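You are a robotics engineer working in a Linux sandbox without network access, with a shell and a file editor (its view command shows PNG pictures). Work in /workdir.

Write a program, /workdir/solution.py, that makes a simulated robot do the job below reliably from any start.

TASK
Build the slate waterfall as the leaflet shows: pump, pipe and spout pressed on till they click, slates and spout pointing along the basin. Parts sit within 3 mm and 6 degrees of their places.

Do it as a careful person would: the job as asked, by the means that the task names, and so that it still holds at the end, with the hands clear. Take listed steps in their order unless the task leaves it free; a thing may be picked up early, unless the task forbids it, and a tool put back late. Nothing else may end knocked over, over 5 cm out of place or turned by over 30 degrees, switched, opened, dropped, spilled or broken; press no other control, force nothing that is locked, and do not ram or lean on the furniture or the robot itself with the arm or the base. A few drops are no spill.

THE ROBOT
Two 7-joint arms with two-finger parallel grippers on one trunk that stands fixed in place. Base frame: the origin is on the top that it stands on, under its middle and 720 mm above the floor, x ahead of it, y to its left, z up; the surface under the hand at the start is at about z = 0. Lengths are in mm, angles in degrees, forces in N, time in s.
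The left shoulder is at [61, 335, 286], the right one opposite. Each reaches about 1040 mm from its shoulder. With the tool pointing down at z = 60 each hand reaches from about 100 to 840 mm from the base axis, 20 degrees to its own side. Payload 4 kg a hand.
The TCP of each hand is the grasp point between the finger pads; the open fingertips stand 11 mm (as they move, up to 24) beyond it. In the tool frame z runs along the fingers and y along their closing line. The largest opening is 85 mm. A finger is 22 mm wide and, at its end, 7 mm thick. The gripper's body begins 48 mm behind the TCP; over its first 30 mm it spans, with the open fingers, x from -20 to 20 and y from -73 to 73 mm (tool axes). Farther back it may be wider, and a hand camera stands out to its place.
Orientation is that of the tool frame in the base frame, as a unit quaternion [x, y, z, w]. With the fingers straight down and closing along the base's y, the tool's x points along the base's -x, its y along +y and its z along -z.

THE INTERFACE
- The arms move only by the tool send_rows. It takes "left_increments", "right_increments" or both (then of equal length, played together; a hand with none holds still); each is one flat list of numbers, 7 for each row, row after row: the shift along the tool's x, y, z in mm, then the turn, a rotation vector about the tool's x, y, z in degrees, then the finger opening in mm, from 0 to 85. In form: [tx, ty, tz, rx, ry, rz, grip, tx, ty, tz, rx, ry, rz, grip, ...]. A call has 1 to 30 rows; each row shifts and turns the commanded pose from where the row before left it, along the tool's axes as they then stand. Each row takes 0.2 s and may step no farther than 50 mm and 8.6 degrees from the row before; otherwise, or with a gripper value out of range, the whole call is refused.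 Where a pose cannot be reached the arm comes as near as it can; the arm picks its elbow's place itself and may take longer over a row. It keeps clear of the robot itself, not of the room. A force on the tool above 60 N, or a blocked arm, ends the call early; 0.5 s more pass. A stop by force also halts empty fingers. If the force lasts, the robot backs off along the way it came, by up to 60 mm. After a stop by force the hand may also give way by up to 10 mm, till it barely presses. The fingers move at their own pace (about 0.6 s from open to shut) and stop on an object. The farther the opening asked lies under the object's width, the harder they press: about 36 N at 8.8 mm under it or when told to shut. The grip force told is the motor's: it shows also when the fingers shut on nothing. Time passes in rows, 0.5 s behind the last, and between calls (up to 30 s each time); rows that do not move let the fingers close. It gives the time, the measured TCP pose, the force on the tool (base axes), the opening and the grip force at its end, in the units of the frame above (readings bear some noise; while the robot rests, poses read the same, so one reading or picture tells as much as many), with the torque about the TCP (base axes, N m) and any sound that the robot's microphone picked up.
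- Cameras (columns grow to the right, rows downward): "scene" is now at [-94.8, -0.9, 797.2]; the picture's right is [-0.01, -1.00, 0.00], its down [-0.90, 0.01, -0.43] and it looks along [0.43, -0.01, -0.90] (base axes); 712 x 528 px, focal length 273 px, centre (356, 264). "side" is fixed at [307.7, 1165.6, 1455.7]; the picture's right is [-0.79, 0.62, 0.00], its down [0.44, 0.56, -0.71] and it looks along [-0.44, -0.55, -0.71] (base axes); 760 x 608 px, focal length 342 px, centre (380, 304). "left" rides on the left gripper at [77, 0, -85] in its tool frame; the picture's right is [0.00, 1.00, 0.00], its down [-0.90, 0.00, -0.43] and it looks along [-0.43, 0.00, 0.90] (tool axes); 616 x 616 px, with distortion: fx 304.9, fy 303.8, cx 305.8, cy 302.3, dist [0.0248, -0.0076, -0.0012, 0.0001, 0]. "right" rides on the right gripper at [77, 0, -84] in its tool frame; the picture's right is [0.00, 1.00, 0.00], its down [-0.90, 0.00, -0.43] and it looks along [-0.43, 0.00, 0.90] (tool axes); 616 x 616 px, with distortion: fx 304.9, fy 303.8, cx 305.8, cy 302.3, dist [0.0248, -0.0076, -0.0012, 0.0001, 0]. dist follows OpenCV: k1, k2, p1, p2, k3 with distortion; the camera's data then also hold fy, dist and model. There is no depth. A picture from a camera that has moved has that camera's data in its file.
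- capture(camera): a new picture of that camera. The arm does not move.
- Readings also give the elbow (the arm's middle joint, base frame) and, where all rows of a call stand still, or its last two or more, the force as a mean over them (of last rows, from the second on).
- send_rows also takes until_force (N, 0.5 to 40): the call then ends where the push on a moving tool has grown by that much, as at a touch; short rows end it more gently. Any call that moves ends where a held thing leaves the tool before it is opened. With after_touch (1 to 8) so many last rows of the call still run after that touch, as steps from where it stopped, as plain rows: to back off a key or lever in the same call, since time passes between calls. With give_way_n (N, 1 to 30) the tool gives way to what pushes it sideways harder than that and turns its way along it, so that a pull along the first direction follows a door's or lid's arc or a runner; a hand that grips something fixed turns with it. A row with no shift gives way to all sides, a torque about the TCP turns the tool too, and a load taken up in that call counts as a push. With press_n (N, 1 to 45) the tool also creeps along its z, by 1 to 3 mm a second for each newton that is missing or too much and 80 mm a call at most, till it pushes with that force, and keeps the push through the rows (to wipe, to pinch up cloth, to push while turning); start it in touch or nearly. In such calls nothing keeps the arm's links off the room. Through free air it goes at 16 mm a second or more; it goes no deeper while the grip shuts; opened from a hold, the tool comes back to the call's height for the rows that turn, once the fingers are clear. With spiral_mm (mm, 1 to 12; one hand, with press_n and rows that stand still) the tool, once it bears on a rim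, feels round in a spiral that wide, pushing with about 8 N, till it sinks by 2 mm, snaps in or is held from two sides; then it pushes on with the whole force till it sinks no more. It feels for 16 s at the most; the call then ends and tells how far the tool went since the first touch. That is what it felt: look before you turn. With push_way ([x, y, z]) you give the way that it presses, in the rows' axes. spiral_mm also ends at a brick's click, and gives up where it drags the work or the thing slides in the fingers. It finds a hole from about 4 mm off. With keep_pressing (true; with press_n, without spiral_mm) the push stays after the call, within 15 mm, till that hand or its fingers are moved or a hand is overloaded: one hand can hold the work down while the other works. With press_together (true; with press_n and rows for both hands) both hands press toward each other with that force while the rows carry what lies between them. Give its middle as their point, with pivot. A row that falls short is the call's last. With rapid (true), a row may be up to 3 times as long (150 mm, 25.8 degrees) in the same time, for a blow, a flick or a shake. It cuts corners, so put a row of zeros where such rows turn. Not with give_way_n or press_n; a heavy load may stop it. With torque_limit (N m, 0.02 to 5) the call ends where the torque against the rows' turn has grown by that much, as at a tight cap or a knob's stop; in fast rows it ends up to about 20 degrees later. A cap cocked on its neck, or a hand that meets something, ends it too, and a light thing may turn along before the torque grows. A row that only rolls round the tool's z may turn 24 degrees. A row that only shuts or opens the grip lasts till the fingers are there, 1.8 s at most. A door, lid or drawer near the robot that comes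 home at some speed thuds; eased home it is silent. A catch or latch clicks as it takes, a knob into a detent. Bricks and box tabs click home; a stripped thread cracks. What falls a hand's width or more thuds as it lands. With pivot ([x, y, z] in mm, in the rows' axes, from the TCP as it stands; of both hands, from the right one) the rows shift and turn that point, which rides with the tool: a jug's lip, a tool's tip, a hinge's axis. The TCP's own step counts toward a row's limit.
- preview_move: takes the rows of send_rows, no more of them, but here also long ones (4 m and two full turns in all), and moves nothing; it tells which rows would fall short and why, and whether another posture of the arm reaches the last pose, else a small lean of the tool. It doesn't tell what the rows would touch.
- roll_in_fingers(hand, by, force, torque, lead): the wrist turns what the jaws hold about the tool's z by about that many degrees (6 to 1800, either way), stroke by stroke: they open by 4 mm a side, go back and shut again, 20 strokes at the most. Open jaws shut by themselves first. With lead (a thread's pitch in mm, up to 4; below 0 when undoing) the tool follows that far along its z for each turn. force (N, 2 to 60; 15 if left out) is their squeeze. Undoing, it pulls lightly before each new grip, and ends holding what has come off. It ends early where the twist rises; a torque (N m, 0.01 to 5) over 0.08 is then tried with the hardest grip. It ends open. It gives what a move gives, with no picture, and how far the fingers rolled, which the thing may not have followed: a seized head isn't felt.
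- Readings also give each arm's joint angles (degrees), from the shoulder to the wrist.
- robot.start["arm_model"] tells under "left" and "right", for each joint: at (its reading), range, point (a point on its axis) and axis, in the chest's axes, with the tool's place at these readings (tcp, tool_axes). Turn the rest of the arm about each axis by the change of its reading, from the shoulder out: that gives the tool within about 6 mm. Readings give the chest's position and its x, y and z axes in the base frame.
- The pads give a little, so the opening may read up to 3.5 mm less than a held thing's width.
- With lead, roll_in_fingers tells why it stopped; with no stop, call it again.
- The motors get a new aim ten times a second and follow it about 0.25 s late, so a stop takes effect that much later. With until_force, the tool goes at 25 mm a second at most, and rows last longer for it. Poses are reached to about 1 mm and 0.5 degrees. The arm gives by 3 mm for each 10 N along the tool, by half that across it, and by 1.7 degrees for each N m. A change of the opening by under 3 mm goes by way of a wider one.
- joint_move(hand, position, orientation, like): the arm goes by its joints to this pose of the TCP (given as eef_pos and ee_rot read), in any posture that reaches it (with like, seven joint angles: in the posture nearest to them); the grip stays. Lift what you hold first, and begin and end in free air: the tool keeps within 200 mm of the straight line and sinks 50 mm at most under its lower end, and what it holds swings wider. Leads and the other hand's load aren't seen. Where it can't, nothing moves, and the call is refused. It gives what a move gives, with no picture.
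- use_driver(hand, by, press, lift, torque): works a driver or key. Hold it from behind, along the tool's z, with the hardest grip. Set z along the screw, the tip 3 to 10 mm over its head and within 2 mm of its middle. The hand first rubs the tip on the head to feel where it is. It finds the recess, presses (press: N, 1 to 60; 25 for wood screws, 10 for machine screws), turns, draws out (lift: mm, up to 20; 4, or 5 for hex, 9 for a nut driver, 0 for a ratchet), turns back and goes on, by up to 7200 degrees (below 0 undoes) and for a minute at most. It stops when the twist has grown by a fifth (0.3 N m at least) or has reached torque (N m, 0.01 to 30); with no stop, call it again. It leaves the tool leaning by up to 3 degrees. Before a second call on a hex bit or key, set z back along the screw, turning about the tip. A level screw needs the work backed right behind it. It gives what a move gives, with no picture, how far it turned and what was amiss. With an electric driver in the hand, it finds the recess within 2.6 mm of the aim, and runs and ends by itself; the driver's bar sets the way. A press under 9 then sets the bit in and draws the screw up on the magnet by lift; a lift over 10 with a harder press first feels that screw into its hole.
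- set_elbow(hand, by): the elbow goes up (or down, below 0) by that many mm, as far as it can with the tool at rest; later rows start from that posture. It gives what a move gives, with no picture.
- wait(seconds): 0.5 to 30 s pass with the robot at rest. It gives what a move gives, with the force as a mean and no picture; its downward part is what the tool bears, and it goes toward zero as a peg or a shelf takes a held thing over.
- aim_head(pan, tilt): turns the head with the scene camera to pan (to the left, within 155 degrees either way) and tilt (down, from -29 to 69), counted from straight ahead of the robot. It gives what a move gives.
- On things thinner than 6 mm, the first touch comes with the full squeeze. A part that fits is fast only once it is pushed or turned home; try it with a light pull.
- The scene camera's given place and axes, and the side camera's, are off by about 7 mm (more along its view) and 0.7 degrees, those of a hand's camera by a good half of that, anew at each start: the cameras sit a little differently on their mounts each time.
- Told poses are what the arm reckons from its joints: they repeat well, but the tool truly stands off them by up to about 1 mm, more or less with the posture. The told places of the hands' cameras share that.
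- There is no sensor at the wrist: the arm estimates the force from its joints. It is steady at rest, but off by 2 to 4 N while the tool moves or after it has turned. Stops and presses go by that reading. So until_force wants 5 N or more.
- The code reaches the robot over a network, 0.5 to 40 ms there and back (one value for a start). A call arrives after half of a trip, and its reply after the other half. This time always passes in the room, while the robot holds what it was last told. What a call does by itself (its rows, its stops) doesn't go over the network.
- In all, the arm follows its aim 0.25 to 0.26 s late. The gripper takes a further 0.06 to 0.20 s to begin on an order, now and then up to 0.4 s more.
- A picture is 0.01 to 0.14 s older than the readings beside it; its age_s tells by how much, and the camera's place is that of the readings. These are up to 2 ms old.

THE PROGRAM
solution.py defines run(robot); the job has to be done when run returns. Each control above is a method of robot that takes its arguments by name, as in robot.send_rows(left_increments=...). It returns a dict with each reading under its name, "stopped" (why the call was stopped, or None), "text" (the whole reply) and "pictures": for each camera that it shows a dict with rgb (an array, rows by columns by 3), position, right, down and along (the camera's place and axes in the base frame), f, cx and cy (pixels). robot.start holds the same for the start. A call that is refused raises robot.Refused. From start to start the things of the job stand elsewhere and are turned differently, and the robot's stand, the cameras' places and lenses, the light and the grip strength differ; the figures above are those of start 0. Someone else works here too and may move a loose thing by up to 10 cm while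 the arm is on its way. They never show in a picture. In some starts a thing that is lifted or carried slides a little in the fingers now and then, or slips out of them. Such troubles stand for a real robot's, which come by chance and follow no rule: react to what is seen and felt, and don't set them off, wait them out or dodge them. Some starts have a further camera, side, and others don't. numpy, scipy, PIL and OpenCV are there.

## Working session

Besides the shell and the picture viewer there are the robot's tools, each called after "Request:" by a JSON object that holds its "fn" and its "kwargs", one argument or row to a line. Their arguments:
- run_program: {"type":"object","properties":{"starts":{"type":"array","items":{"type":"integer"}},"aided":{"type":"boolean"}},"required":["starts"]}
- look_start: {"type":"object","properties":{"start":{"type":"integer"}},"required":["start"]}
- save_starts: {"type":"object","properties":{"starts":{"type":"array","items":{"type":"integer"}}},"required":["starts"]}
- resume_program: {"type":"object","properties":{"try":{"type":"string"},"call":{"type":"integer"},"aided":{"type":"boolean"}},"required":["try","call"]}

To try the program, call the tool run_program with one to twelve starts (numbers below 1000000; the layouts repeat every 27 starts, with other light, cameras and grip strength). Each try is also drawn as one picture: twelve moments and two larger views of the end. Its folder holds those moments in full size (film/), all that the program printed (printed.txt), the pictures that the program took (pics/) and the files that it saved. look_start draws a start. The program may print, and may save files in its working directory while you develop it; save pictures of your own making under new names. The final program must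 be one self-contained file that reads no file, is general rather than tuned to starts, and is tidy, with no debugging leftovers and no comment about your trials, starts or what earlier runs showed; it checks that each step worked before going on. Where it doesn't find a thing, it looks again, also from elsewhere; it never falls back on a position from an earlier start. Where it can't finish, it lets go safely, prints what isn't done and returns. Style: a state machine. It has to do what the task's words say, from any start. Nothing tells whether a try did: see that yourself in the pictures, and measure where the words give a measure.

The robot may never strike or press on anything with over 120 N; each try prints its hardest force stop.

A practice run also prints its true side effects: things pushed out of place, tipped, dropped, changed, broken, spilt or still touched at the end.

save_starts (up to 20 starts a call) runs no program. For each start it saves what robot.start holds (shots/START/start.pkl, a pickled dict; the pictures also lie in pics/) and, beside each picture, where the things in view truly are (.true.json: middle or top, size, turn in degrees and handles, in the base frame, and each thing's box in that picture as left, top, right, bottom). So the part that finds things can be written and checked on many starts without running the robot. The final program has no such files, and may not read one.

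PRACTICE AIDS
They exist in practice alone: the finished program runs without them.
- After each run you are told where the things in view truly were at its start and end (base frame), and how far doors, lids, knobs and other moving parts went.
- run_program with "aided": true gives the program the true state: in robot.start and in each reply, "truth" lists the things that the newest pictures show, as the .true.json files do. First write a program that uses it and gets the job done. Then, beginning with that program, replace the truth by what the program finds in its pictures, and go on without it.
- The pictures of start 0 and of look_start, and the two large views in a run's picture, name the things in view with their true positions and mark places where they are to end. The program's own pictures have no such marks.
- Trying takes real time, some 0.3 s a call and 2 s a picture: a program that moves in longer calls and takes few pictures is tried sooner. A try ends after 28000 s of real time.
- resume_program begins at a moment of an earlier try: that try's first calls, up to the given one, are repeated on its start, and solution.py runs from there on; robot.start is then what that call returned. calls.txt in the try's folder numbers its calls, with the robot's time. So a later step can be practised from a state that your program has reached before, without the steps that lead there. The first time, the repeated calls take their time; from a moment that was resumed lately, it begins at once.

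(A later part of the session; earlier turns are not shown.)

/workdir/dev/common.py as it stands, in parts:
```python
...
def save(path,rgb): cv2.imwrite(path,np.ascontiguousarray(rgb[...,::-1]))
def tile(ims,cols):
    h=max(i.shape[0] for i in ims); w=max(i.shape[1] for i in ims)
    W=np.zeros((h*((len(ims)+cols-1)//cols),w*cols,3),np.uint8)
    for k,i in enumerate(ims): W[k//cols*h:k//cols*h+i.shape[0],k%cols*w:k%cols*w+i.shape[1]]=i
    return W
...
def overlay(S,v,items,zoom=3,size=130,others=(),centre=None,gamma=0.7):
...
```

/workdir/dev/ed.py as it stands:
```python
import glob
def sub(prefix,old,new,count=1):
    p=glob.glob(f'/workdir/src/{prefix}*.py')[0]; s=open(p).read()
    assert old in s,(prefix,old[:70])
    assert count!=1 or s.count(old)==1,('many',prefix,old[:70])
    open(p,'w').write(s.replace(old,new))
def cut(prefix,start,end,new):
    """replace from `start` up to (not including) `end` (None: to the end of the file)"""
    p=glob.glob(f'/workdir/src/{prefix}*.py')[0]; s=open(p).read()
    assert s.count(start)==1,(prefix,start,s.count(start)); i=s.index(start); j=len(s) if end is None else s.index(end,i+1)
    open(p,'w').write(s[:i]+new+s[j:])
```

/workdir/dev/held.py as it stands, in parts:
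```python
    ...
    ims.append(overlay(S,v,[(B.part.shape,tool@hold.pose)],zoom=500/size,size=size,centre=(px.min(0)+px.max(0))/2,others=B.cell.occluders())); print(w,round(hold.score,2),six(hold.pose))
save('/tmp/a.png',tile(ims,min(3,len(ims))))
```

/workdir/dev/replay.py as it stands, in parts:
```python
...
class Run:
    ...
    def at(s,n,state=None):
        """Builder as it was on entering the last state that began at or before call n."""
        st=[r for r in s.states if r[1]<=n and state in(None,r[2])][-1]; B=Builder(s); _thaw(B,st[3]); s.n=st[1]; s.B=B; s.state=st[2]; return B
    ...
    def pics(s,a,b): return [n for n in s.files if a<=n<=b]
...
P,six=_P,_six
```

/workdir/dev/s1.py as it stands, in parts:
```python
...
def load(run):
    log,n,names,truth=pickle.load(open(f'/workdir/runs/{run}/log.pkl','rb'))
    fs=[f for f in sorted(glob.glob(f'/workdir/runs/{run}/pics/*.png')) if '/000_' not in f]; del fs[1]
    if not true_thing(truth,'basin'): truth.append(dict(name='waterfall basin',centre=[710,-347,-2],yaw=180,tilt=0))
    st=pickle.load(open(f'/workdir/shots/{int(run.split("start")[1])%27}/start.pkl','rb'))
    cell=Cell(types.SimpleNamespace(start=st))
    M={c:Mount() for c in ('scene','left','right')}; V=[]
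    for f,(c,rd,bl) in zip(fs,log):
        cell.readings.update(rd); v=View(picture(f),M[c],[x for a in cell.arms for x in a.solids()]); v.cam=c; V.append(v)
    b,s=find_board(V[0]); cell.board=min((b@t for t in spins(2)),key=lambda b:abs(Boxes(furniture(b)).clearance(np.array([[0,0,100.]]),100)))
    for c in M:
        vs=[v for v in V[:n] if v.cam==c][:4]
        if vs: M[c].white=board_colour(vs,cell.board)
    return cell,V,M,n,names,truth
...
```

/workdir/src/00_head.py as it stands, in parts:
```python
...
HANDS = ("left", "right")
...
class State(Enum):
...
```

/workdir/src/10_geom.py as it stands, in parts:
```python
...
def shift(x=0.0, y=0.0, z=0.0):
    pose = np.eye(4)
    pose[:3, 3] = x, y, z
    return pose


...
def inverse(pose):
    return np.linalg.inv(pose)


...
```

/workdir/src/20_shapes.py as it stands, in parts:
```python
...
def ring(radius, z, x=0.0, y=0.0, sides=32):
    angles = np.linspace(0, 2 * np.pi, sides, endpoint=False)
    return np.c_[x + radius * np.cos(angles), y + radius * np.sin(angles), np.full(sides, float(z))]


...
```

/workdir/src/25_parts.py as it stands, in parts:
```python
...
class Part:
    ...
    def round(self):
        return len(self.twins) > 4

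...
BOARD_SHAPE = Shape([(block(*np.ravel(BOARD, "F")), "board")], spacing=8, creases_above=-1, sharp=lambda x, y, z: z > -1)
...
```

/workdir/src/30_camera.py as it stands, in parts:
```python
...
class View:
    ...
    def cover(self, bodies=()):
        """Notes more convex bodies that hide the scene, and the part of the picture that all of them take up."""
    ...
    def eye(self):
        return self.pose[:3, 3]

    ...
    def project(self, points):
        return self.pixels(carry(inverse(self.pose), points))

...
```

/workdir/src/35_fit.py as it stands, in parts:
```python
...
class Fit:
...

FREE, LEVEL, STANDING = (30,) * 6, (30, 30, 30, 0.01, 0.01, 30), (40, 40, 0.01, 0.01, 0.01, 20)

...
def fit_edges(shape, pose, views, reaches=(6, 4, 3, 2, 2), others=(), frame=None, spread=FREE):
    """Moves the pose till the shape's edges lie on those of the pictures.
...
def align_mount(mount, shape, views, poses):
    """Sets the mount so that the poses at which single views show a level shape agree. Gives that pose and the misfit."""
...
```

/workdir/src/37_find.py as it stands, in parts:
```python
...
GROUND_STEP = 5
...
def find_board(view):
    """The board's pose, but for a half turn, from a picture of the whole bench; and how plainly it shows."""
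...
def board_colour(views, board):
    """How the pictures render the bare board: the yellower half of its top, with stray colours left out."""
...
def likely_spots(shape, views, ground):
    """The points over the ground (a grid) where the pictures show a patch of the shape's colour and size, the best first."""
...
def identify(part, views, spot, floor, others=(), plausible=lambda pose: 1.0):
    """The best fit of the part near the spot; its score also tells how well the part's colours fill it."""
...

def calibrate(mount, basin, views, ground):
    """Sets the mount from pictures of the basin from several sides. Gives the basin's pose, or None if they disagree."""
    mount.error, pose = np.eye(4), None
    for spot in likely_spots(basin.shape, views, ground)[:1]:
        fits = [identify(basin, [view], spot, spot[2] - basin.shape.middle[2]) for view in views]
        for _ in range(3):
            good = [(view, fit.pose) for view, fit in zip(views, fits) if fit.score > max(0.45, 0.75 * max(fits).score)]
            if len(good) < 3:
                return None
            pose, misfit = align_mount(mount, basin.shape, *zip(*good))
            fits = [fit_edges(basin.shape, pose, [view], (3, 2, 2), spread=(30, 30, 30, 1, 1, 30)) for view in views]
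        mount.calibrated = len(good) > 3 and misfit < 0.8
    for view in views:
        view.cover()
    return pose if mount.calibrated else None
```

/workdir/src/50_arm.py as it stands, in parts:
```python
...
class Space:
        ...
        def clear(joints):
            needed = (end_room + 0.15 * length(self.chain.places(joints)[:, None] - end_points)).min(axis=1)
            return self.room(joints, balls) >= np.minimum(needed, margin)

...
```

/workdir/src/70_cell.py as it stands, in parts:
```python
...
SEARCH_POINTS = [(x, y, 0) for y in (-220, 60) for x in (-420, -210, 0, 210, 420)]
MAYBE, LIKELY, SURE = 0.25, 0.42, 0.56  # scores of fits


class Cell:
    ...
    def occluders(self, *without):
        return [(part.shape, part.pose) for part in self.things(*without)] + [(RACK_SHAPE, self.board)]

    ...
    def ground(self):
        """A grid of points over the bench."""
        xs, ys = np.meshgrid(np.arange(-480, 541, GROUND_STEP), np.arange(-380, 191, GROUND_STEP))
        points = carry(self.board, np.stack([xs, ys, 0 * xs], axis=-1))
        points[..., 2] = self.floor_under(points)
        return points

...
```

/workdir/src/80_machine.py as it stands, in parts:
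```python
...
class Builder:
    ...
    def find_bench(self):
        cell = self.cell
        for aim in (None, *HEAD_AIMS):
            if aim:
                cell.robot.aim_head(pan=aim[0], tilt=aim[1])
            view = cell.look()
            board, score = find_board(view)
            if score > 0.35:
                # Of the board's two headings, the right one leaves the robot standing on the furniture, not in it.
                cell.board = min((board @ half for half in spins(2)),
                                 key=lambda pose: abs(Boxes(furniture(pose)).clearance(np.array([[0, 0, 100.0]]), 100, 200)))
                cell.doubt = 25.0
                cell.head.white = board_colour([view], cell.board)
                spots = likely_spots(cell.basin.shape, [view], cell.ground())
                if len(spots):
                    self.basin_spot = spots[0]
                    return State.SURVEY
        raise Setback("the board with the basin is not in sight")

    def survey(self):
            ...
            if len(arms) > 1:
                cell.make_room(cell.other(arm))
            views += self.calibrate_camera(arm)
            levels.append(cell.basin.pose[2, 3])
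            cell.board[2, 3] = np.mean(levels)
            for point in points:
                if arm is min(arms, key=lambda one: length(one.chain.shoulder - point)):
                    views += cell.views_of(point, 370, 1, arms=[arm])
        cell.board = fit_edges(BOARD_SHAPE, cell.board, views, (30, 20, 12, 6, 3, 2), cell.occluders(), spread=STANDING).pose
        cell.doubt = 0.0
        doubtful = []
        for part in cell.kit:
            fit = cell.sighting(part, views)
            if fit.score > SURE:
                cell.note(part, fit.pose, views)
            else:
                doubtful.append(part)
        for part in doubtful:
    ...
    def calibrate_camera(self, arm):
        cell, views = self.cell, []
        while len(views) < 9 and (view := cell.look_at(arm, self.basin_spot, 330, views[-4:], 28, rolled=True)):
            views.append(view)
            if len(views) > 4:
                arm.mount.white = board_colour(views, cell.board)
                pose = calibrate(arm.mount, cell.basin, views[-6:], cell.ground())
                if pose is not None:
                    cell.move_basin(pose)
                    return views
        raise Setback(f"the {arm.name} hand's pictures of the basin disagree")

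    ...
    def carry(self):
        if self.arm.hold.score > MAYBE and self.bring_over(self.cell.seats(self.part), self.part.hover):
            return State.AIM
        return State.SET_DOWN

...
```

```bash
cd /workdir; cat src/50_arm.py
```

```text
# ---------------------------------------------------------------- moving an arm

class Setback(Exception):
    """A step did not work out; the state machine takes stock and tries again."""


class Arm:
    """One arm: its readings, straight moves, planned moves and pictures."""

    def __init__(self, name, robot, readings):
        self.name, self.robot, self.readings = name, robot, readings
        chest = shift(*readings["chest position"])
        chest[:3, :3] = np.array(readings["chest axes"]).T
        self.chain = Chain(readings["arm_model"][name], chest)
        self.mount = Mount()
        self.camera = inverse(self.pose) @ View(readings["pictures"][name], self.mount).told
        self.aim = self.pose        # the pose that it was last told to take
        self.rest = self.joints     # the posture that it waits in while the other arm works
        self.refusals = []          # the postures halfway along the moves that the robot would not make
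        self.clicks = 0             # the joints that were heard to snap shut, less those that came apart
        self.opening = 85.0
        self.load = None            # the part in the fingers
        self.hold = None            # its fit in the tool frame
        self.held_width = 0.0

    def reading(self, key):
        return np.array(self.readings[f"{self.name}_{key}"], float)

    @property
    def pose(self):
        pose = shift(*self.reading("eef_pos"))
        pose[:3, :3] = Rotation.from_quat(self.reading("ee_rot")).as_matrix()
        return pose

    @property
    def joints(self):
        return self.reading("joint angles")

    @property
    def width(self):
        return float(self.reading("width"))

    @property
    def resting(self):
        return max(gap(*self.chain.forward([self.joints, self.rest])[0])) < 15

    def balls(self):
        """Balls that fill the hand and what it holds."""
        if self.load is None:
            return hand_balls(self.opening)
        load = self.load.balls()
        return np.vstack([hand_balls(self.width), np.c_[carry(self.hold.pose, load[:, :3]), load[:, 3]]])

    def column(self, margin=0):
        shoulder = self.chain.shoulder
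        return [beam(shoulder * [1, 1, 0], shoulder, 49 + margin), beam(shoulder, shoulder, 72 + margin)]

    def body(self):
        """The arm at rest, as an obstacle for the other one."""
        tools, points, _ = self.chain.forward(self.rest)
        links = [beam(points[0, a], points[0, b], radius) for a, b, radius in ((1, 3, 60), (3, 3, 85), (3, 5, 60), (5, 6, 60))]
        return self.column(12) + links + [(tools[0], (-60, -80, -180), (105, 80, 25))]

    def waiting_posture(self, swing_out, reach, height):
        """The posture with the hand down, that far from the shoulder and swung outward by that angle."""
        x, y, _ = self.chain.shoulder
        pose = shift(x, y, height) @ turn(Z_AXIS, np.sign(y) * swing_out) @ shift(reach) @ turn(Z_AXIS, 180) @ TOOL_DOWN
        return self.chain.postures([pose])[0][0]

    @cached_property
    def ring_road(self):
        return np.array([self.waiting_posture(angle, reach, height) for angle in range(-75, 76, 25)
                         for reach, height in ((230, 230), (260, 310), (370, 215))])

    def solids(self):
        """The corners of convex pieces that hide from another camera what the arm hides."""
        tools, points, _ = self.chain.forward(self.joints)
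        joints = [self.chain.shoulder * [1, 1, 0], *points[0, [1, 3, 5]], carry(tools[0], (0, 0, -110))]
        links = [np.vstack([a + 52 * SIGHT_LINES, b + 52 * SIGHT_LINES]) for a, b in zip(joints, joints[1:])]
        return links + [carry(tools[0], piece) for piece in (*hand_solids(self.width), block(30, 100, -50, 50, -180, -85))]

    def picture(self):
        """A picture from the hand, whose camera is taken to ride exactly with the tool."""
        view = View(self.robot.capture(camera=self.name)["pictures"][self.name], self.mount)
        view.told[:3, 3] = self.pose[:3, 3] - view.told[:3, :3] @ inverse(self.camera)[:3, 3]
        view.cover([carry(self.pose, piece) for piece in hand_solids(self.width)])
        return view

    def note(self, reply):
        self.readings.update(reply)
        if reply["stopped"] or max(gap(self.aim, self.pose)) > 8:
            self.aim = self.pose
        for line in reply["text"].splitlines():
            if line.startswith("heard:"):
                self.clicks += len(re.findall("snap|click", line)) - line.count("pop")
        if self.load is not None:
            self.load.pose = self.pose @ self.hold.pose
            if self.width < self.held_width - 7:
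                part, self.load = self.load, None
                self.set_fingers(self.held_width + RELEASE)
                raise Setback(f"the {part.name} slipped out of the fingers")
        return reply

    def holding_at(self, pose):
        """The tool's pose that puts the load at the given one."""
        return pose @ inverse(self.hold.pose)

    def play(self, steps, **options):
        """Moves the aim by the steps, each a pose in the tool frame, till something stops the arm."""
        for first in range(0, len(steps), 30):
            rows = []
            for step in steps[first:first + 30]:
                rows += [*step[:3, 3].tolist(), *turn_vector(step).tolist(), self.opening]
                self.aim = self.aim @ step
            reply = self.note(self.robot.send_rows(**{f"{self.name}_increments": rows}, **options))
            if reply["stopped"]:
                break
        return reply

    def slide(self, target, pace=25.0, **options):
        """Moves in a straight line, by `pace` mm a row at the most."""
        distance, angle = gap(self.aim, target)
        count = int(max(distance / pace, angle / 6)) + 1
        poses = [between(self.aim, target, i / count) for i in range(count + 1)]
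        return self.play([inverse(a) @ b for a, b in zip(poses, poses[1:])], **options)

    def draw_in(self, reach):
        """Moves the hand level toward the shoulder, till it is within that reach of it or has come 100 mm."""
        outward = (self.pose[:3, 3] - self.chain.shoulder) * [1, 1, 0]
        self.slide(shift(*-unit(outward) * np.clip(length(outward) - reach, 0, 100)) @ self.pose)
        self.rest = self.joints

    def raise_elbow(self):
        self.note(self.robot.set_elbow(hand=self.name, by=300))

    def push_down(self, force):
        self.play([np.eye(4)] * 3, press_n=force, push_way=(-self.pose[2, :3]).tolist())
        self.aim = self.pose

    def set_fingers(self, opening):
        self.opening = float(np.clip(opening, 0, 85))
        return self.play([np.eye(4)])

    def swing_to(self, joints):
        tool = self.chain.forward(joints)[0][0]
        reply = self.robot.joint_move(hand=self.name, position=tool[:3, 3].tolist(), like=joints.tolist(),
                                      orientation=Rotation.from_matrix(tool[:3, :3]).as_quat().tolist())
        self.aim = tool
        return self.note(reply)


class Space:
    """What one arm has to keep clear of, and the postures and routes that do so."""

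    def __init__(self, arm, boxes):
        self.arm, self.chain = arm, arm.chain
        self.for_links, self.for_hand = Boxes(boxes), Boxes(boxes + arm.column())

    def hand_room(self, tools, balls):
        return self.for_hand.clearance(*placed_balls(tools, balls))

    def track_room(self, tracks, balls):
        """The hand's least clearance along each track, from whose last pose but one the search goes outward."""
        room = np.full(len(tracks), np.inf)
        for tools in np.roll(tracks.swapaxes(0, 1), 2, axis=0):
            open_ = room > -3
            room[open_] = np.minimum(room[open_], self.hand_room(tools[open_], balls))
        return room

    def link_room(self, joints, balls):
        """Clearance of the links from the surroundings, and of the hand from its own upper arm."""
        tools, points, axes = self.chain.forward(joints)
        centres, radii = placed_balls(tools, balls)
        shoulder, upper = points[:, None, 1], points[:, None, 3] - points[:, None, 1]
        share = np.clip(np.sum((centres - shoulder) * upper, axis=2) / np.sum(upper * upper, axis=2), 0, 1)
        own = (length(centres - shoulder - share[..., None] * upper) - radii - 75).min(axis=1)
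        return np.minimum(self.for_links.clearance(*arm_balls(points, axes)), own)

    def room(self, joints, balls):
        return np.minimum(self.hand_room(self.chain.forward(joints)[0], balls), self.link_room(joints, balls))

    def reach(self, tracks, balls):
        """For each track of tool poses: the posture to begin it in, and the strain of following it."""
        tracks = np.asarray(tracks)
        first, strain = np.zeros((len(tracks), 7)), np.full(len(tracks), np.inf)
        for elbow_turn, bend in ((0, 60), (0, -40), (35, 60), (-35, 60)):
            open_ = np.flatnonzero(np.isinf(strain))
            if not len(open_):
                break
            joints, good = self.chain.postures(tracks[open_, 0], elbow_turn, bend)
            first[open_], worst = joints, np.zeros(len(open_))
            for k in range(tracks.shape[1]):
                before = joints
                joints, reached = self.chain.solve(tracks[open_, k], before, rounds=10)
                room = self.link_room(joints, balls)
                slack = np.minimum(joints - self.chain.low, self.chain.high - joints).min(axis=1)
                good &= reached & (room > 4) & (np.abs(joints - before).max(axis=1) < 40) & (joints[:, 3] > 14)
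                worst = np.maximum(worst, np.clip(1 - slack / 8, 0, 1) + np.clip(1 - room / 20, 0, 1)
                                   + np.clip(2 - joints[:, 3] / 20, 0, 2) + np.clip(1 - np.abs(joints[:, 5]) / 15, 0, 1))
            strain[open_[good]] = worst[good] + abs(elbow_turn) / 70
        return first, strain

    def route(self, goal, balls, margin=14.0):
        """The postures to pass through on the way to the goal, or None."""
        start = self.arm.joints
        end_room = np.minimum(self.room([start, goal], balls) - 1.5, margin)
        end_points = self.chain.places([start, goal])

        def clear(joints):
            needed = (end_room + 0.15 * length(self.chain.places(joints)[:, None] - end_points)).min(axis=1)
            return self.room(joints, balls) >= np.minimum(needed, margin)

        def passable(a, b):
            joints = np.linspace(a, b, int(np.abs(b - a) @ [12, 12, 9, 9, 5, 6, 2] / 25) + 3)
            refused = any(np.abs(joints - middle).max(axis=1).min() < 10 for middle in self.arm.refusals)
            return not refused and clear(joints[1::8]).all() and clear(joints).all()

        if passable(start, goal):
            return self.legs(start, goal)
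        nodes = self.waypoints(start, goal)
        nodes = np.vstack([start, goal, nodes[clear(nodes)]])
        points = self.chain.places(nodes)
        costs = np.abs(nodes[:, None] - nodes).max(axis=2) + length(points[:, None] - points) / 8 + 25
        passed = set()
        for failures in range(600):
            previous = dijkstra(costs, indices=1, return_predecessors=True)[1]
            if previous[0] < 0:
                break
            path = [0]
            while path[-1] != 1:
                path.append(previous[path[-1]])
            for a, b in itertools.pairwise(path):
                if (a, b) not in passed and not passable(nodes[a], nodes[b]):
                    # Legs that run close beside a barred one are tried later.
                    near_a, near_b = (np.exp(-(length(points - points[end]) / 90) ** 2) for end in (a, b))
                    costs += (4 + failures / 4) * (np.outer(near_a, near_b) + np.outer(near_b, near_a))
                    costs[a, b] = costs[b, a] = np.inf
                    break
                passed.add((a, b))
            else:
                return [posture for a, b in itertools.pairwise(path) for posture in self.legs(nodes[a], nodes[b])]
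        return None

    def legs(self, a, b):
        """Splits a move of the joints till the tool keeps near the straight line in each piece."""
        points = self.chain.places(np.linspace(a, b, 15))
        stray = length(points - np.linspace(points[0], points[-1], 15)).max()
        if stray < 150 and points[:, 2].min() > points[[0, -1], 2].min() - 35:
            return [b]
        return self.legs(a, (a + b) / 2) + self.legs((a + b) / 2, b)

    def waypoints(self, start, goal):
        """Postures above the ends and along the way between them, and some close around the shoulder."""
        seeds, targets = [], []
        for share in (0, 0.25, 0.5, 0.75, 1):
            joints = start + share * (goal - start)
            tool = self.chain.forward(joints)[0][0]
            sideways = [(0, 0), (70, 0), (-70, 0), (0, 70), (0, -70), (-150, 0)]
            moved = [shift(x, y, rise) @ tool for rise in (-40, 0, 35, 75, 120, 170) for x, y in sideways]
            targets += moved + [tool @ shift(z=-back) for back in (40, 100)]
            seeds += [joints] * (len(targets) - len(seeds))
        around = self.arm.ring_road.copy()
        around[:, 6] = (start[6] + goal[6]) / 2
        return np.vstack([self.chain.solve(targets, seeds, rounds=12)[0], around])
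```

```bash
cd /workdir/dev; python3 - <<'E'
from ed import *
cut('37','def calibrate(mount',None,'''def find_basin_spot(basin, views, board):
    """The point over the board at which the pictures most likely show the basin, or None."""
    xs, ys = np.meshgrid(np.arange(-400, 401, GROUND_STEP), np.arange(-300, 191, GROUND_STEP))
    spots = likely_spots(basin.shape, views, carry(board, np.stack([xs, ys, 0 * xs], axis=-1)))
    return next(iter(spots[(np.abs(carry(inverse(board), spots)[:, :2]) < (340, 100)).all(axis=1)]), None)


def calibrate(mount, basin, views, board):
    """Sets the mount from pictures of the basin from several sides. Gives the basin's pose, or None if they disagree."""
    mount.error, mount.calibrated = np.eye(4), False
    spot = find_basin_spot(basin, views, board)
    if spot is None:
        return None
    fits = [identify(basin, [view], spot, board[2, 3]) for view in views]
    for _ in range(3):
        good = [(view, fit.pose) for view, fit in zip(views, fits) if fit.score > max(0.45, 0.75 * max(fits).score)]
        if len(good) < 3:
            return None
        pose, misfit = align_mount(mount, basin.shape, *zip(*good))
        fits = [fit_edges(basin.shape, pose, [view], (3, 2, 2), spread=(30, 30, 30, 1, 1, 30)) for view in views]
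    mount.calibrated = len(good) > 3 and misfit < 0.8
    for view in views:
        view.cover()
    return pose if mount.calibrated else None


''')
sub('80','''                spots = likely_spots(cell.basin.shape, [view], cell.ground())
                if len(spots):
                    self.basin_spot = spots[0]
                    return State.SURVEY''','''                self.basin_spot = find_basin_spot(cell.basin, [view], cell.board)
                if self.basin_spot is not None:
                    return State.SURVEY''')
sub('80','views[-6:], cell.ground())','views[-6:], cell.board)')
E
cat > c2.py <<'E'
from replay import *
import sol
for name in sys.argv[1:]:
    R=Run(name)
    B=R.at(40,'FIND_BENCH') if 0 else None
    st=[r for r in R.states if r[2]=='SURVEY'][0]; nxt=[r for r in R.states if r[1]>st[1]][0]
    B=R.at(st[1],'SURVEY'); c=B.cell
    v=R.view(st[1]); sp=find_basin_spot(c.basin,[v],c.board)
    out=f'{name} head {np.round(sp-B.basin_spot)} '
    old=sol.align_mount; log=[]
    def am(m,s,vs,ps):
        r=old(m,s,vs,ps); log.append((len(vs),round(r[1],2))); return r
    sol.align_mount=am
    for arm in c.arms:
        ns=[n for n in R.pics(st[1]+1,nxt[1]) if R.calls[n][3]['camera']==arm.name][:5]
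        if not ns: continue
        vs=[R.view(n) for n in ns]; arm.mount.white=board_colour(vs,c.board); log.clear()
        p=calibrate(arm.mount,c.basin,vs,c.board); out+=f'| {arm.name} {log[-1:]} {P(p)} '
        if p is not None: c.board[2,3]=p[2,3]
    sol.align_mount=old
    print(out,flush=True)
E
cat par.sh; bash par.sh c2.py $(ls ../runs | grep -E '^01[25]')
```

```text
export OMP_NUM_THREADS=1 OPENBLAS_NUM_THREADS=1; f=$1; shift; printf '%s\n' "$@" | xargs -P2 -n1 python3 $f
012_start57 head [0. 0. 0.] | left [(5, np.float64(0.38))] [348.0, 109.6, 8.8] yaw -89.6 tilt 0.0 | right [(5, np.float64(0.21))] [346.7, 109.8, 10.1] yaw -90.2 tilt 0.0 
012_start61 head [0. 0. 0.] | left [(5, np.float64(0.24))] [347.3, 109.3, 9.9] yaw -90.4 tilt 0.0 | right [(5, np.float64(0.48))] [346.8, 110.3, 10.6] yaw -89.9 tilt 0.0 
012_start62 head [0. 0. 0.] | left [(5, np.float64(0.21))] [347.0, 110.5, 10.7] yaw -90.0 tilt 0.0 | right [(5, np.float64(0.57))] [347.5, 111.1, 8.7] yaw -89.9 tilt 0.0 
012_start63 head [0. 0. 0.] | left [(5, np.float64(0.74))] [347.9, 109.7, 9.1] yaw -90.5 tilt 0.0 | right [(5, np.float64(0.35))] [347.1, 110.3, 10.2] yaw -90.0 tilt 0.0 
012_start65 head [ 0. -5.  0.] | left [(5, np.float64(0.38))] [347.5, 109.5, 9.9] yaw -90.1 tilt 0.0 | right [(5, np.float64(0.3))] [346.7, 109.7, 9.9] yaw -89.6 tilt 0.0 
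012_start69 head [0. 0. 0.] | left [(5, np.float64(0.21))] [347.1, 110.0, 10.5] yaw -90.1 tilt 0.0 | right [(5, np.float64(0.57))] [347.2, 110.3, 11.3] yaw -89.7 tilt 0.0 
012_start76 head [0. 0. 0.] | right [(5, np.float64(0.37))] [710.6, -347.0, -29.4] yaw 179.7 tilt 0.0 
012_start72 head [0. 0. 0.] | left [(5, np.float64(0.23))] [346.1, 109.3, 11.3] yaw -90.3 tilt 0.0 | right [(5, np.float64(0.17))] [346.9, 110.1, 10.2] yaw -89.9 tilt 0.0 
015_start55 head [0. 0. 0.] | left [] None 
012_start78 head [0. 0. 0.] | left [(5, np.float64(0.23))] [347.0, 110.0, 9.7] yaw -90.1 tilt 0.0 | right [(5, np.float64(0.23))] [346.9, 110.2, 10.0] yaw -90.0 tilt 0.0 
015_start56 head [0. 0. 0.] | left [(5, np.float64(0.44))] [347.6, 109.7, 9.7] yaw -90.5 tilt 0.0 | right [(5, np.float64(0.25))] [347.1, 109.5, 10.4] yaw -90.0 tilt 0.0 
015_start58 head [0. 0. 0.] | left [(5, np.float64(0.28))] [347.2, 109.7, 9.6] yaw -90.3 tilt 0.0 | right [(5, np.float64(0.25))] [347.6, 109.4, 9.3] yaw -90.1 tilt 0.0 
015_start59 head [0. 0. 0.] | left [(5, np.float64(0.25))] [347.1, 110.5, 10.5] yaw -90.1 tilt 0.0 | right [(5, np.float64(0.32))] [347.5, 110.0, 10.1] yaw -90.2 tilt 0.0 
015_start60 head [0. 0. 0.] | left [(5, np.float64(0.18))] [346.8, 110.4, 10.6] yaw -90.1 tilt 0.0 | right [(5, np.float64(0.31))] [346.9, 109.7, 8.7] yaw -90.0 tilt 0.0 
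015_start61 head [0. 0. 0.] | left [(5, np.float64(0.25))] [347.3, 109.2, 9.8] yaw -90.4 tilt 0.0 | right [(5, np.float64(0.47))] [346.8, 110.2, 10.6] yaw -89.9 tilt 0.0 
015_start64 head [0. 0. 0.] | left [(5, np.float64(0.28))] [296.9, 110.1, 10.2] yaw -89.9 tilt 0.0 | right [] None 
015_start65 head [0. 0. 0.] | left [(5, np.float64(0.44))] [347.6, 109.4, 9.4] yaw -90.1 tilt 0.0 | right [(5, np.float64(0.25))] [346.6, 109.6, 10.6] yaw -89.6 tilt 0.0 
015_start67 head [0. 0. 0.] | left [(5, np.float64(0.25))] [347.3, 110.1, 9.6] yaw -90.1 tilt 0.0 | right [(5, np.float64(0.27))] [347.3, 110.3, 9.5] yaw -89.9 tilt 0.0 
015_start69 head [0. 0. 0.] | left [(5, np.float64(0.25))] [347.2, 109.9, 10.6] yaw -90.0 tilt 0.0 | right [(5, np.float64(0.48))] [347.1, 110.0, 12.0] yaw -89.9 tilt 0.0 
015_start70 head [0. 0. 0.] | left [(5, np.float64(0.59))] [347.4, 109.5, 9.9] yaw -89.8 tilt 0.0 | right [(5, np.float64(0.32))] [346.9, 110.3, 9.6] yaw -89.8 tilt 0.0 
015_start78 head [0. 0. 0.] | left [(5, np.float64(0.25))] [347.1, 110.1, 9.6] yaw -90.2 tilt 0.0 | right [(5, np.float64(0.22))] [346.9, 110.1, 10.1] yaw -90.0 tilt 0.0 Traceback (most recent call last):
  File "/workdir/dev/c2.py", line 6, in <module>
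    st=[r for r in R.states if r[2]=='SURVEY'][0]; nxt=[r for r in R.states if r[1]>st[1]][0]
       ~~~~~~~~~~~~~~~~~~~~~~~~~~~~~~~~~~~~~~~^^^
IndexError: list index out of range
```

```bash
cd /workdir/dev; cat > c1.py <<'E'
from replay import *
name,hand=sys.argv[1:3]
R=Run(name); st=[r for r in R.states if r[2]=='SURVEY'][0]; nxt=[r for r in R.states if r[1]>st[1]][0]
B=R.at(st[1],'SURVEY'); c=B.cell
print(P(c.board),B.basin_spot)
arm=c.arms[HANDS.index(hand)]
ns=[n for n in R.pics(st[1]+1,nxt[1]) if R.calls[n][3]['camera']==arm.name]; vs=[R.view(n) for n in ns]; print(ns)
arm.mount.white=board_colour(vs[:5],c.board); print(np.exp(arm.mount.white))
sp=find_basin_spot(c.basin,vs[:5],c.board); print(sp)
ims=[]
for v in vs[:8]:
    f=identify(c.basin,[v],sp,c.board[2,3]); print(f.score,P(f.pose)); ims.append(overlay(S,v,[(c.basin.shape,f.pose)],zoom=.65,size=616,centre=(308,308)))
print([ t for t in R.start['truth'] if 'waterfall basin' in t['name']])
save('/tmp/a.png',tile(ims,4))
E
python3 c1.py 015_start64 right;  python3 c1.py 015_start55 left
```

```text
[303.6, 38.5, 10.0] yaw -90.0 tilt 0.0 [303.56 118.47  38.  ]
[31, 33, 36, 39, 41, 44, 46, 49, 51, 53]
[231.44 186.81 124.46]
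[288.56 138.47  38.  ]
0.0 [288.6, 138.5, 38.0] yaw 0.0 tilt 0.0
0.44328988763567223 [294.7, 108.3, 10.0] yaw -89.8 tilt 0.0
0.7434477160896514 [298.7, 107.2, 9.7] yaw -89.6 tilt 0.0
0.7793427503221291 [299.8, 109.9, 11.0] yaw -89.8 tilt 0.0
0.40390167078449773 [294.6, 110.1, 10.2] yaw -89.8 tilt 0.0
0.7116051168785033 [297.3, 112.3, 10.9] yaw -89.7 tilt 0.0
0.6046257830336084 [296.8, 113.1, 7.6] yaw -89.7 tilt 0.0
0.0 [288.6, 138.5, 38.0] yaw 0.0 tilt 0.0
[]
[362.1, 50.1, -40.0] yaw -90.0 tilt 0.0 [362.15  95.11 -12.  ]
[10, 12, 14, 16, 18, 21, 23, 25, 27]
[194.47 162.33 109.61]
[342.15 120.11 -12.  ]
0.0 [342.1, 120.1, -12.0] yaw 0.0 tilt 0.0
0.0 [342.1, 120.1, -12.0] yaw 0.0 tilt 0.0
0.0 [342.1, 120.1, -12.0] yaw 0.0 tilt 0.0
0.27505136661414903 [351.3, 185.6, -26.7] yaw 90.4 tilt 0.0
0.0 [342.1, 120.1, -12.0] yaw 0.0 tilt 0.0
0.0 [342.1, 120.1, -12.0] yaw 0.0 tilt 0.0
0.0 [342.1, 120.1, -12.0] yaw 0.0 tilt 0.0
0.0 [342.1, 120.1, -12.0] yaw 0.0 tilt 0.0
[{'name': 'waterfall basin', 'centre': [347.0, 110.0, 38.0], 'size': [206.0, 146.0, 56.0], 'yaw': -90.0, 'tilt': 0, 'foot_top_z': [10.0, 66.0]}]
```

View /tmp/a.png

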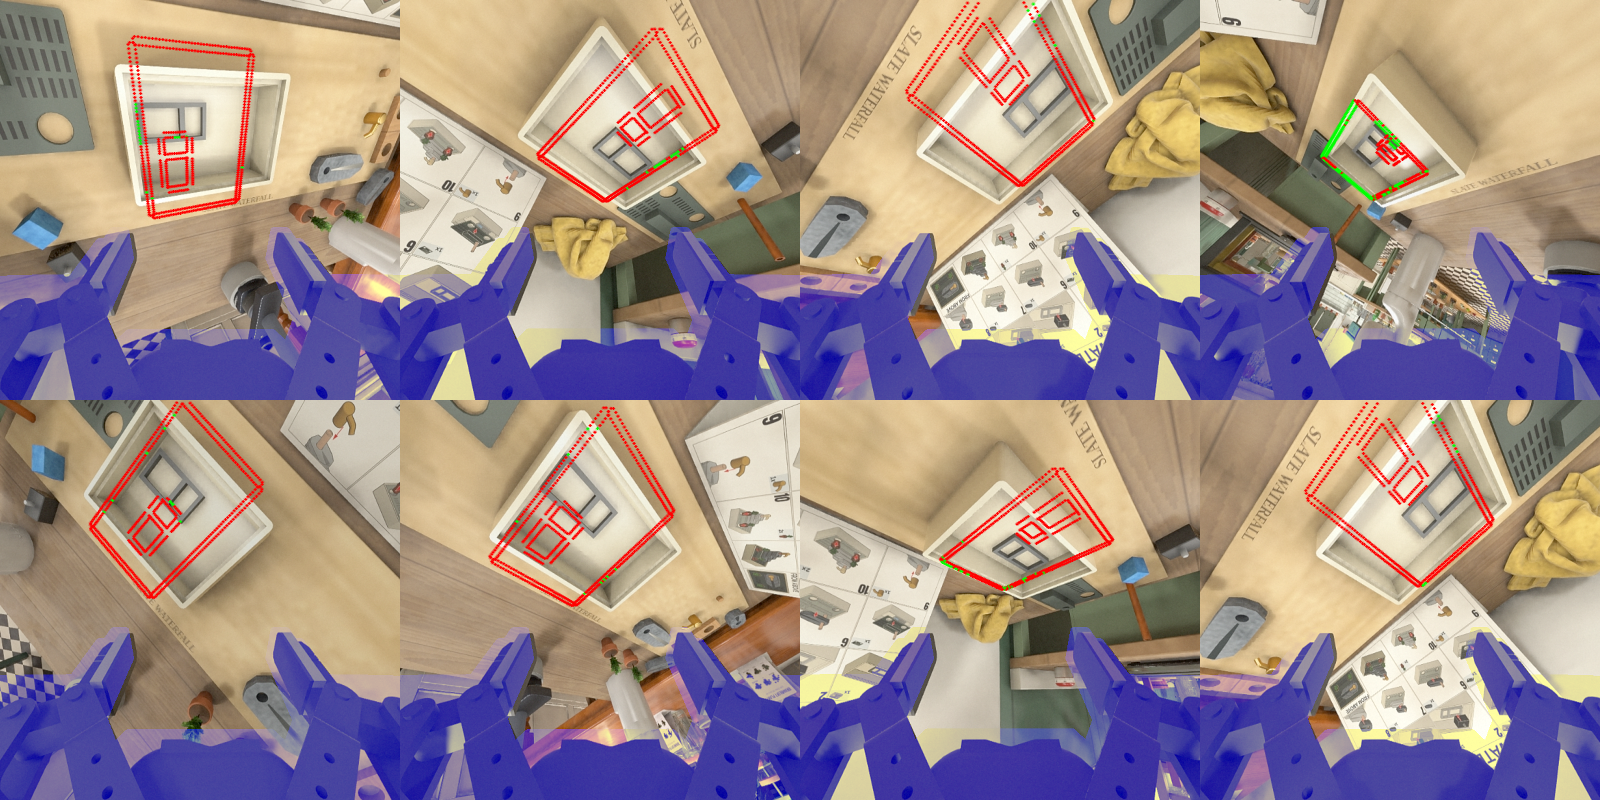

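```bash
cd /workdir/dev; cat > c3.py <<'E'
from replay import *
ims=[]
for name in sorted(os.listdir('../runs')):
    if not os.path.exists(f'../runs/{name}/log.pkl') or name<'009': continue
    R=Run(name); st=[r for r in R.states if r[2]=='SURVEY']
    if not st: continue
    try: B=R.at(st[0][1],'SURVEY')
    except Exception as e: print(name,'old'); continue
    c=B.cell; v=R.view(st[0][1]); b,s=find_board(v)
    print(name,P(b),round(s,2))
    if name in('015_start55','015_start56'):
        im=v.rgb.copy(); px=v.project(carry(b,np.array([[-425,-140,0],[425,-140,0],[425,140,0],[-425,140,0.]])))
        im=cv2.resize(im,None,fx=3,fy=3,interpolation=cv2.INTER_CUBIC); cv2.polylines(im,[(px*3+1).astype(np.int32)],True,(255,0,0),1); ims.append(im[450:1050,400:1750])
save('/tmp/a.png',tile(ims,1))
E
python3 c3.py
```

```text
010_start54 [356.4, 37.3, 10.0] yaw -90.0 tilt 0.0 0.66
010_start61 [363.0, 39.7, 10.0] yaw -90.0 tilt 0.0 0.63
010_start66 [615.4, -349.6, -20.0] yaw 0.0 tilt 0.0 0.52
011_start54 [350.7, 36.8, 20.0] yaw -90.0 tilt 0.0 0.66
011_start57 [338.9, 48.3, 30.0] yaw -90.0 tilt 0.0 0.64
011_start61 [363.0, 39.7, 10.0] yaw -90.0 tilt 0.0 0.62
011_start63 [355.9, -0.2, 30.0] yaw -90.0 tilt 0.0 0.58
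011_start68 [339.4, 24.9, 20.0] yaw -90.0 tilt 0.0 0.61
011_start77 [365.5, 37.2, 10.0] yaw -90.0 tilt 0.0 0.65
012_start57 [333.3, 47.7, 40.0] yaw -90.0 tilt 0.0 0.64
012_start61 [363.0, 39.7, 10.0] yaw -90.0 tilt 0.0 0.63
012_start62 [344.7, 43.5, 0.0] yaw -90.0 tilt 0.0 0.66
012_start63 [355.9, -0.1, 30.0] yaw -90.0 tilt 0.0 0.58
012_start65 [358.2, 17.0, 20.0] yaw -90.0 tilt 0.0 0.64
012_start69 [349.5, 39.4, 0.0] yaw 88.5 tilt 0.0 0.58
012_start72 [359.5, 17.9, 20.0] yaw -90.0 tilt 0.0 0.67
012_start76 [615.9, -333.2, 0.0] yaw 0.0 tilt 0.0 0.55
012_start78 [348.5, 37.7, 20.0] yaw -90.0 tilt 0.0 0.6
014_start64 [303.6, 38.5, 10.0] yaw -90.0 tilt 0.0 0.56
015_start55 [362.1, 50.1, -40.0] yaw -90.0 tilt 0.0 0.64
015_start56 [348.3, 29.8, 30.0] yaw -90.0 tilt 0.0 0.64
015_start58 [337.3, 34.3, 30.0] yaw -90.0 tilt 0.0 0.65
015_start59 [361.2, 27.9, 30.0] yaw -90.0 tilt 0.0 0.64
015_start60 [359.3, 26.9, 10.0] yaw 88.5 tilt 0.0 0.65
015_start61 [363.0, 39.7, 10.0] yaw -90.0 tilt 0.0 0.63
015_start64 [303.6, 38.5, 10.0] yaw -90.0 tilt 0.0 0.56
015_start65 [358.2, 17.0, 20.0] yaw -90.0 tilt 0.0 0.64
015_start67 [346.6, 37.9, 30.0] yaw -90.0 tilt 0.0 0.65
015_start69 [343.9, 39.0, 10.0] yaw 88.5 tilt 0.0 0.58
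015_start70 [352.9, 4.9, 30.0] yaw -90.0 tilt 0.0 0.57
015_start78 [348.5, 37.7, 20.0] yaw -90.0 tilt 0.0 0.6
```

View /tmp/a.png

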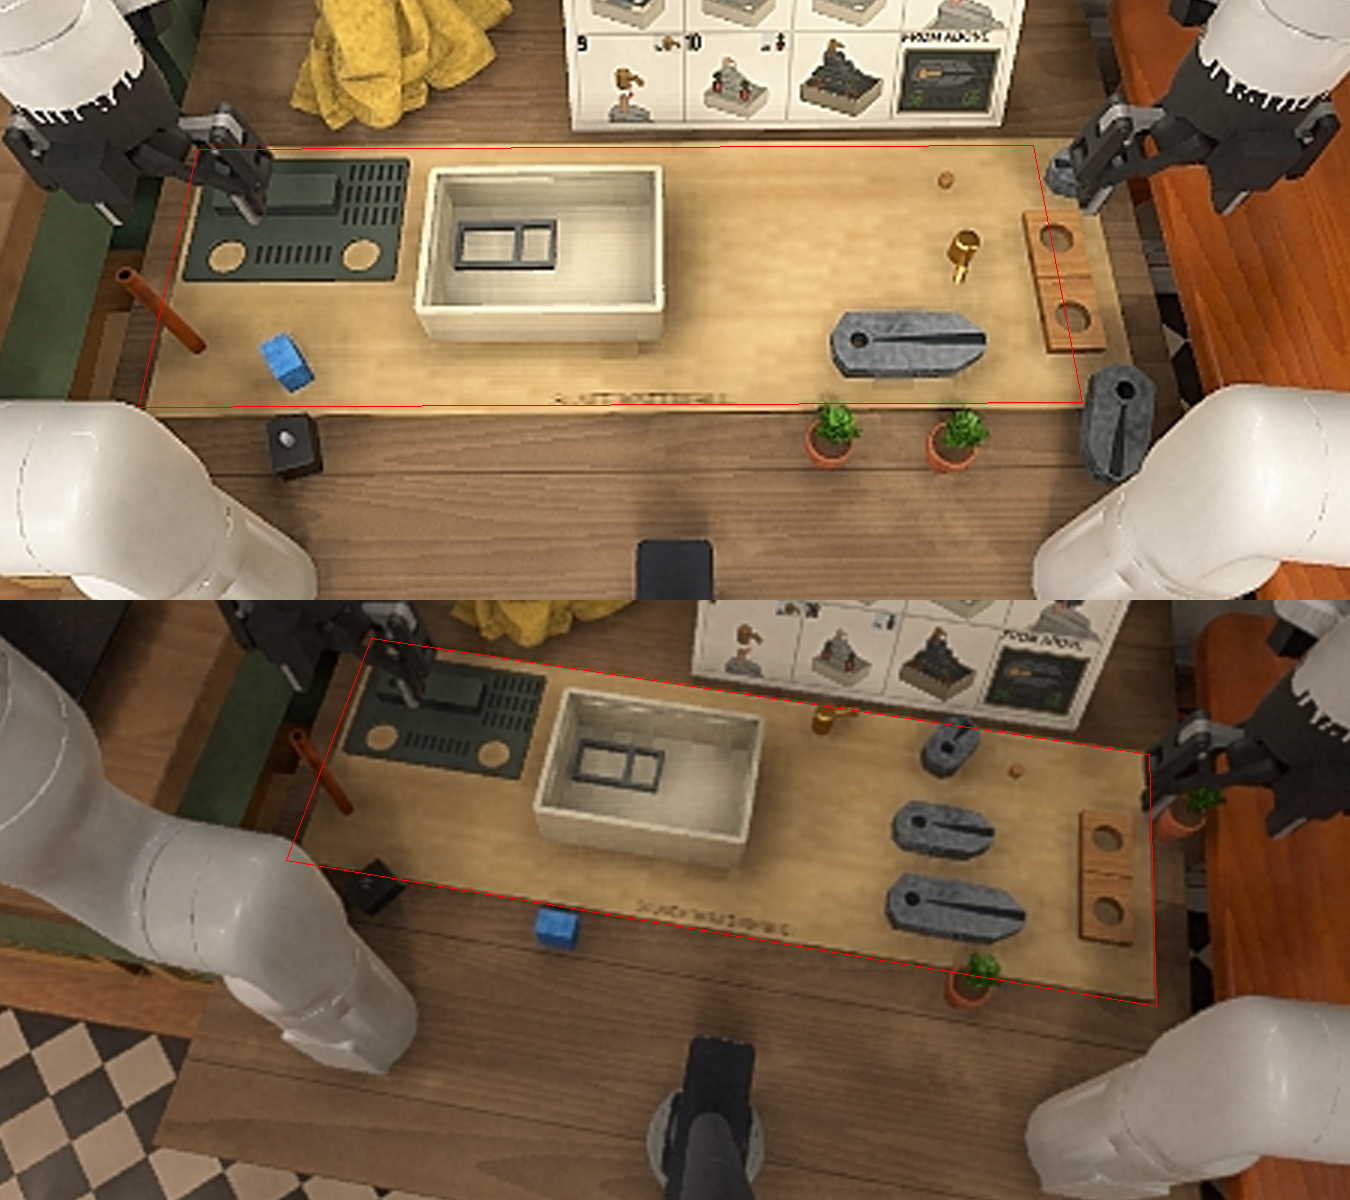

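```bash
cd /workdir/dev; python3 - <<'E'
from ed import *
cut('37','def calibrate(mount',None,'''def sight_basin(basin, views, board):
    """The best fit of the basin in any one of the pictures. The board may be higher or lower than it seemed."""
    best = Fit(0.0, None)
    for level in (shift(z=rise) @ board for rise in (0, 35, -35, 70, -70)):
        if best.score < SURE and (spot := find_basin_spot(basin, views, level)) is not None:
            best = max(best, *(identify(basin, [view], spot, level[2, 3]) for view in views))
    return best


def calibrate(mount, basin, views, board):
    """Sets the mount from pictures of the basin from several sides. Gives the basin's pose, or None if they disagree."""
    mount.error, mount.calibrated = np.eye(4), False
    best = sight_basin(basin, views, board)
    if best.score < LIKELY:
        return None
    fits = [max(fit_edges(basin.shape, best.pose @ shift(*step), [view], (14, 9, 6, 4, 3, 2), spread=LEVEL)
                for step in ring(7, 0, sides=4)) for view in views]
    for _ in range(3):
        good = [(view, fit.pose) for view, fit in zip(views, fits) if fit.score > max(LIKELY, 0.75 * max(fits).score)]
        if len(good) < 3:
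            return None
        pose, misfit = align_mount(mount, basin.shape, *zip(*good))
        fits = [fit_edges(basin.shape, pose, [view], (3, 2, 2), spread=(30, 30, 30, 1, 1, 30)) for view in views]
    mount.calibrated = len(good) > 3 and misfit < 0.8
    for view in views:
        view.cover()
    return pose if mount.calibrated else None


''')
sub('70','MAYBE, LIKELY, SURE = 0.25, 0.42, 0.56  # scores of fits\n','')
sub('35','FREE, LEVEL, STANDING =','MAYBE, LIKELY, SURE = 0.25, 0.42, 0.56  # scores of fits\nFREE, LEVEL, STANDING =')
sub('80','''        cell.board = fit_edges(BOARD_SHAPE, cell.board, views, (30, 20, 12, 6, 3, 2), cell.occluders(), spread=STANDING).pose
''','''        cell.board = max(fit_edges(BOARD_SHAPE, cell.board @ shift(x), views, (30, 20, 12, 6, 3, 2), cell.occluders(), spread=STANDING)
                         for x in (0, -40, 40)).pose
''')
E
sed -i 's/p=calibrate(arm.mount,c.basin,vs,c.board); out/p=calibrate(arm.mount,c.basin,vs,shift(z=float(os.environ.get("DZ",0)))@c.board); out/; s/round(r\[1\],2)/round(float(r[1]),2)/' c2.py
time bash par.sh c2.py $(ls ../runs | grep -E '^01[25]'|grep -v 012_start64)
```

```text
012_start57 head [0. 0. 0.] | left [(5, 0.38)] [348.0, 109.6, 8.8] yaw -89.6 tilt 0.0 | right [(5, 0.21)] [346.7, 109.8, 10.1] yaw -90.2 tilt 0.0 
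012_start61 head [0. 0. 0.] | left [(5, 0.24)] [347.3, 109.3, 9.9] yaw -90.4 tilt 0.0 | right [(5, 0.48)] [346.8, 110.3, 10.6] yaw -89.9 tilt 0.0 
012_start62 head [0. 0. 0.] | left [(5, 0.21)] [347.0, 110.5, 10.7] yaw -90.0 tilt 0.0 | right [(5, 0.57)] [347.5, 111.1, 8.7] yaw -89.9 tilt 0.0 
012_start63 head [0. 0. 0.] | left [(5, 0.74)] [347.9, 109.7, 9.1] yaw -90.5 tilt 0.0 | right [(5, 0.35)] [347.1, 110.3, 10.2] yaw -90.0 tilt 0.0 
012_start65 head [ 0. -5.  0.] | left [(5, 0.38)] [347.5, 109.5, 9.9] yaw -90.1 tilt 0.0 | right [(5, 0.3)] [346.7, 109.7, 9.9] yaw -89.6 tilt 0.0 
012_start69 head [0. 0. 0.] | left [(5, 0.21)] [347.1, 110.0, 10.5] yaw -90.1 tilt 0.0 | right [(5, 0.57)] [347.2, 110.3, 11.3] yaw -89.7 tilt 0.0 
012_start76 head [0. 0. 0.] | right [(5, 0.37)] [710.6, -347.0, -29.4] yaw 179.7 tilt 0.0 
012_start72 head [0. 0. 0.] | left [(5, 0.23)] [346.1, 109.3, 11.3] yaw -90.3 tilt 0.0 | right [(5, 0.17)] [346.9, 110.1, 10.2] yaw -89.9 tilt 0.0 
015_start55 head [0. 0. 0.] | left [(5, 0.2)] [347.1, 109.6, 9.8] yaw -90.2 tilt 0.0 
012_start78 head [0. 0. 0.] | left [(5, 0.23)] [347.0, 110.0, 9.7] yaw -90.1 tilt 0.0 | right [(5, 0.23)] [346.9, 110.2, 10.0] yaw -90.0 tilt 0.0 
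015_start56 head [0. 0. 0.] | left [(5, 0.44)] [347.6, 109.7, 9.7] yaw -90.5 tilt 0.0 | right [(5, 0.25)] [347.1, 109.5, 10.4] yaw -90.0 tilt 0.0 
015_start58 head [0. 0. 0.] | left [(5, 0.28)] [347.2, 109.7, 9.6] yaw -90.3 tilt 0.0 | right [(5, 0.25)] [347.6, 109.4, 9.3] yaw -90.1 tilt 0.0 
015_start59 head [0. 0. 0.] | left [(5, 0.25)] [347.1, 110.5, 10.5] yaw -90.1 tilt 0.0 | right [(5, 0.32)] [347.5, 110.0, 10.1] yaw -90.2 tilt 0.0 
015_start60 head [0. 0. 0.] | left [(5, 0.18)] [346.8, 110.4, 10.6] yaw -90.1 tilt 0.0 | right [(5, 0.31)] [346.9, 109.7, 8.7] yaw -90.0 tilt 0.0 
015_start61 head [0. 0. 0.] | left [(5, 0.25)] [347.3, 109.2, 9.8] yaw -90.4 tilt 0.0 | right [(5, 0.47)] [346.8, 110.2, 10.6] yaw -89.9 tilt 0.0 
015_start64 head [0. 0. 0.] | left [(5, 0.28)] [296.9, 110.1, 10.2] yaw -89.9 tilt 0.0 | right [(3, 0.23)] None 
015_start65 head [0. 0. 0.] | left [(5, 0.44)] [347.6, 109.4, 9.4] yaw -90.1 tilt 0.0 | right [(5, 0.25)] [346.6, 109.6, 10.6] yaw -89.6 tilt 0.0 
015_start67 head [0. 0. 0.] | left [(5, 0.25)] [347.3, 110.1, 9.6] yaw -90.1 tilt 0.0 | right [(5, 0.27)] [347.3, 110.3, 9.5] yaw -89.9 tilt 0.0 
015_start69 head [0. 0. 0.] | left [(5, 0.25)] [347.2, 109.9, 10.6] yaw -90.0 tilt 0.0 | right [(5, 0.48)] [347.1, 110.0, 12.0] yaw -89.9 tilt 0.0 
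015_start70 head [0. 0. 0.] | left [(5, 0.59)] [347.4, 109.5, 9.9] yaw -89.8 tilt 0.0 | right [(5, 0.32)] [346.9, 110.3, 9.6] yaw -89.8 tilt 0.0 
015_start78 head [0. 0. 0.] | left [(5, 0.25)] [347.1, 110.1, 9.6] yaw -90.2 tilt 0.0 | right [(5, 0.22)] [346.9, 110.1, 10.1] yaw -90.0 tilt 0.0 
real	1m43.423s
user	2m58.001s
sys	0m5.851s
```

```bash
cd /workdir/dev; cat > c1.py <<'E'
from replay import *
name,hand=sys.argv[1:3]
R=Run(name); st=[r for r in R.states if r[2]=='SURVEY'][0]; nxt=[r for r in R.states if r[1]>st[1]][0]
B=R.at(nxt[1]); c=B.cell
arm=c.arms[HANDS.index(hand)]; print(six(arm.mount.error))
ns=[n for n in R.pics(st[1]+1,nxt[1]) if R.calls[n][3]['camera']==arm.name]; vs=[R.view(n) for n in ns]; print(ns)
ims=[]
for v in vs[:6]:
    f=fit_edges(c.basin.shape,c.basin.pose,[v],(3,2,2)); print(f.score,P(f.pose)); ims.append(overlay(S,v,[(c.basin.shape,f.pose)],zoom=1.3,size=400,gamma=1))
save('/tmp/a.png',tile(ims,3))
E
python3 c1.py 015_start64 right
```

```text
[2.8, -3.6, 0.1, -0.2, -0.1, -0.0]
[31, 33, 36, 39, 41, 44, 46, 49, 51, 53]
0.5277943158003892 [297.6, 110.0, 9.1] yaw -89.8 tilt 0.2
0.6521136789122018 [297.3, 110.1, 8.7] yaw -89.8 tilt 0.2
0.8401412047105917 [297.2, 110.0, 8.5] yaw -89.7 tilt 0.0
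0.8416288019565594 [297.3, 110.0, 8.7] yaw -89.9 tilt 0.2
0.6185038929445946 [297.7, 109.9, 8.7] yaw -89.8 tilt 0.2
0.8536194181483749 [297.3, 109.7, 8.8] yaw -89.8 tilt 0.3
```

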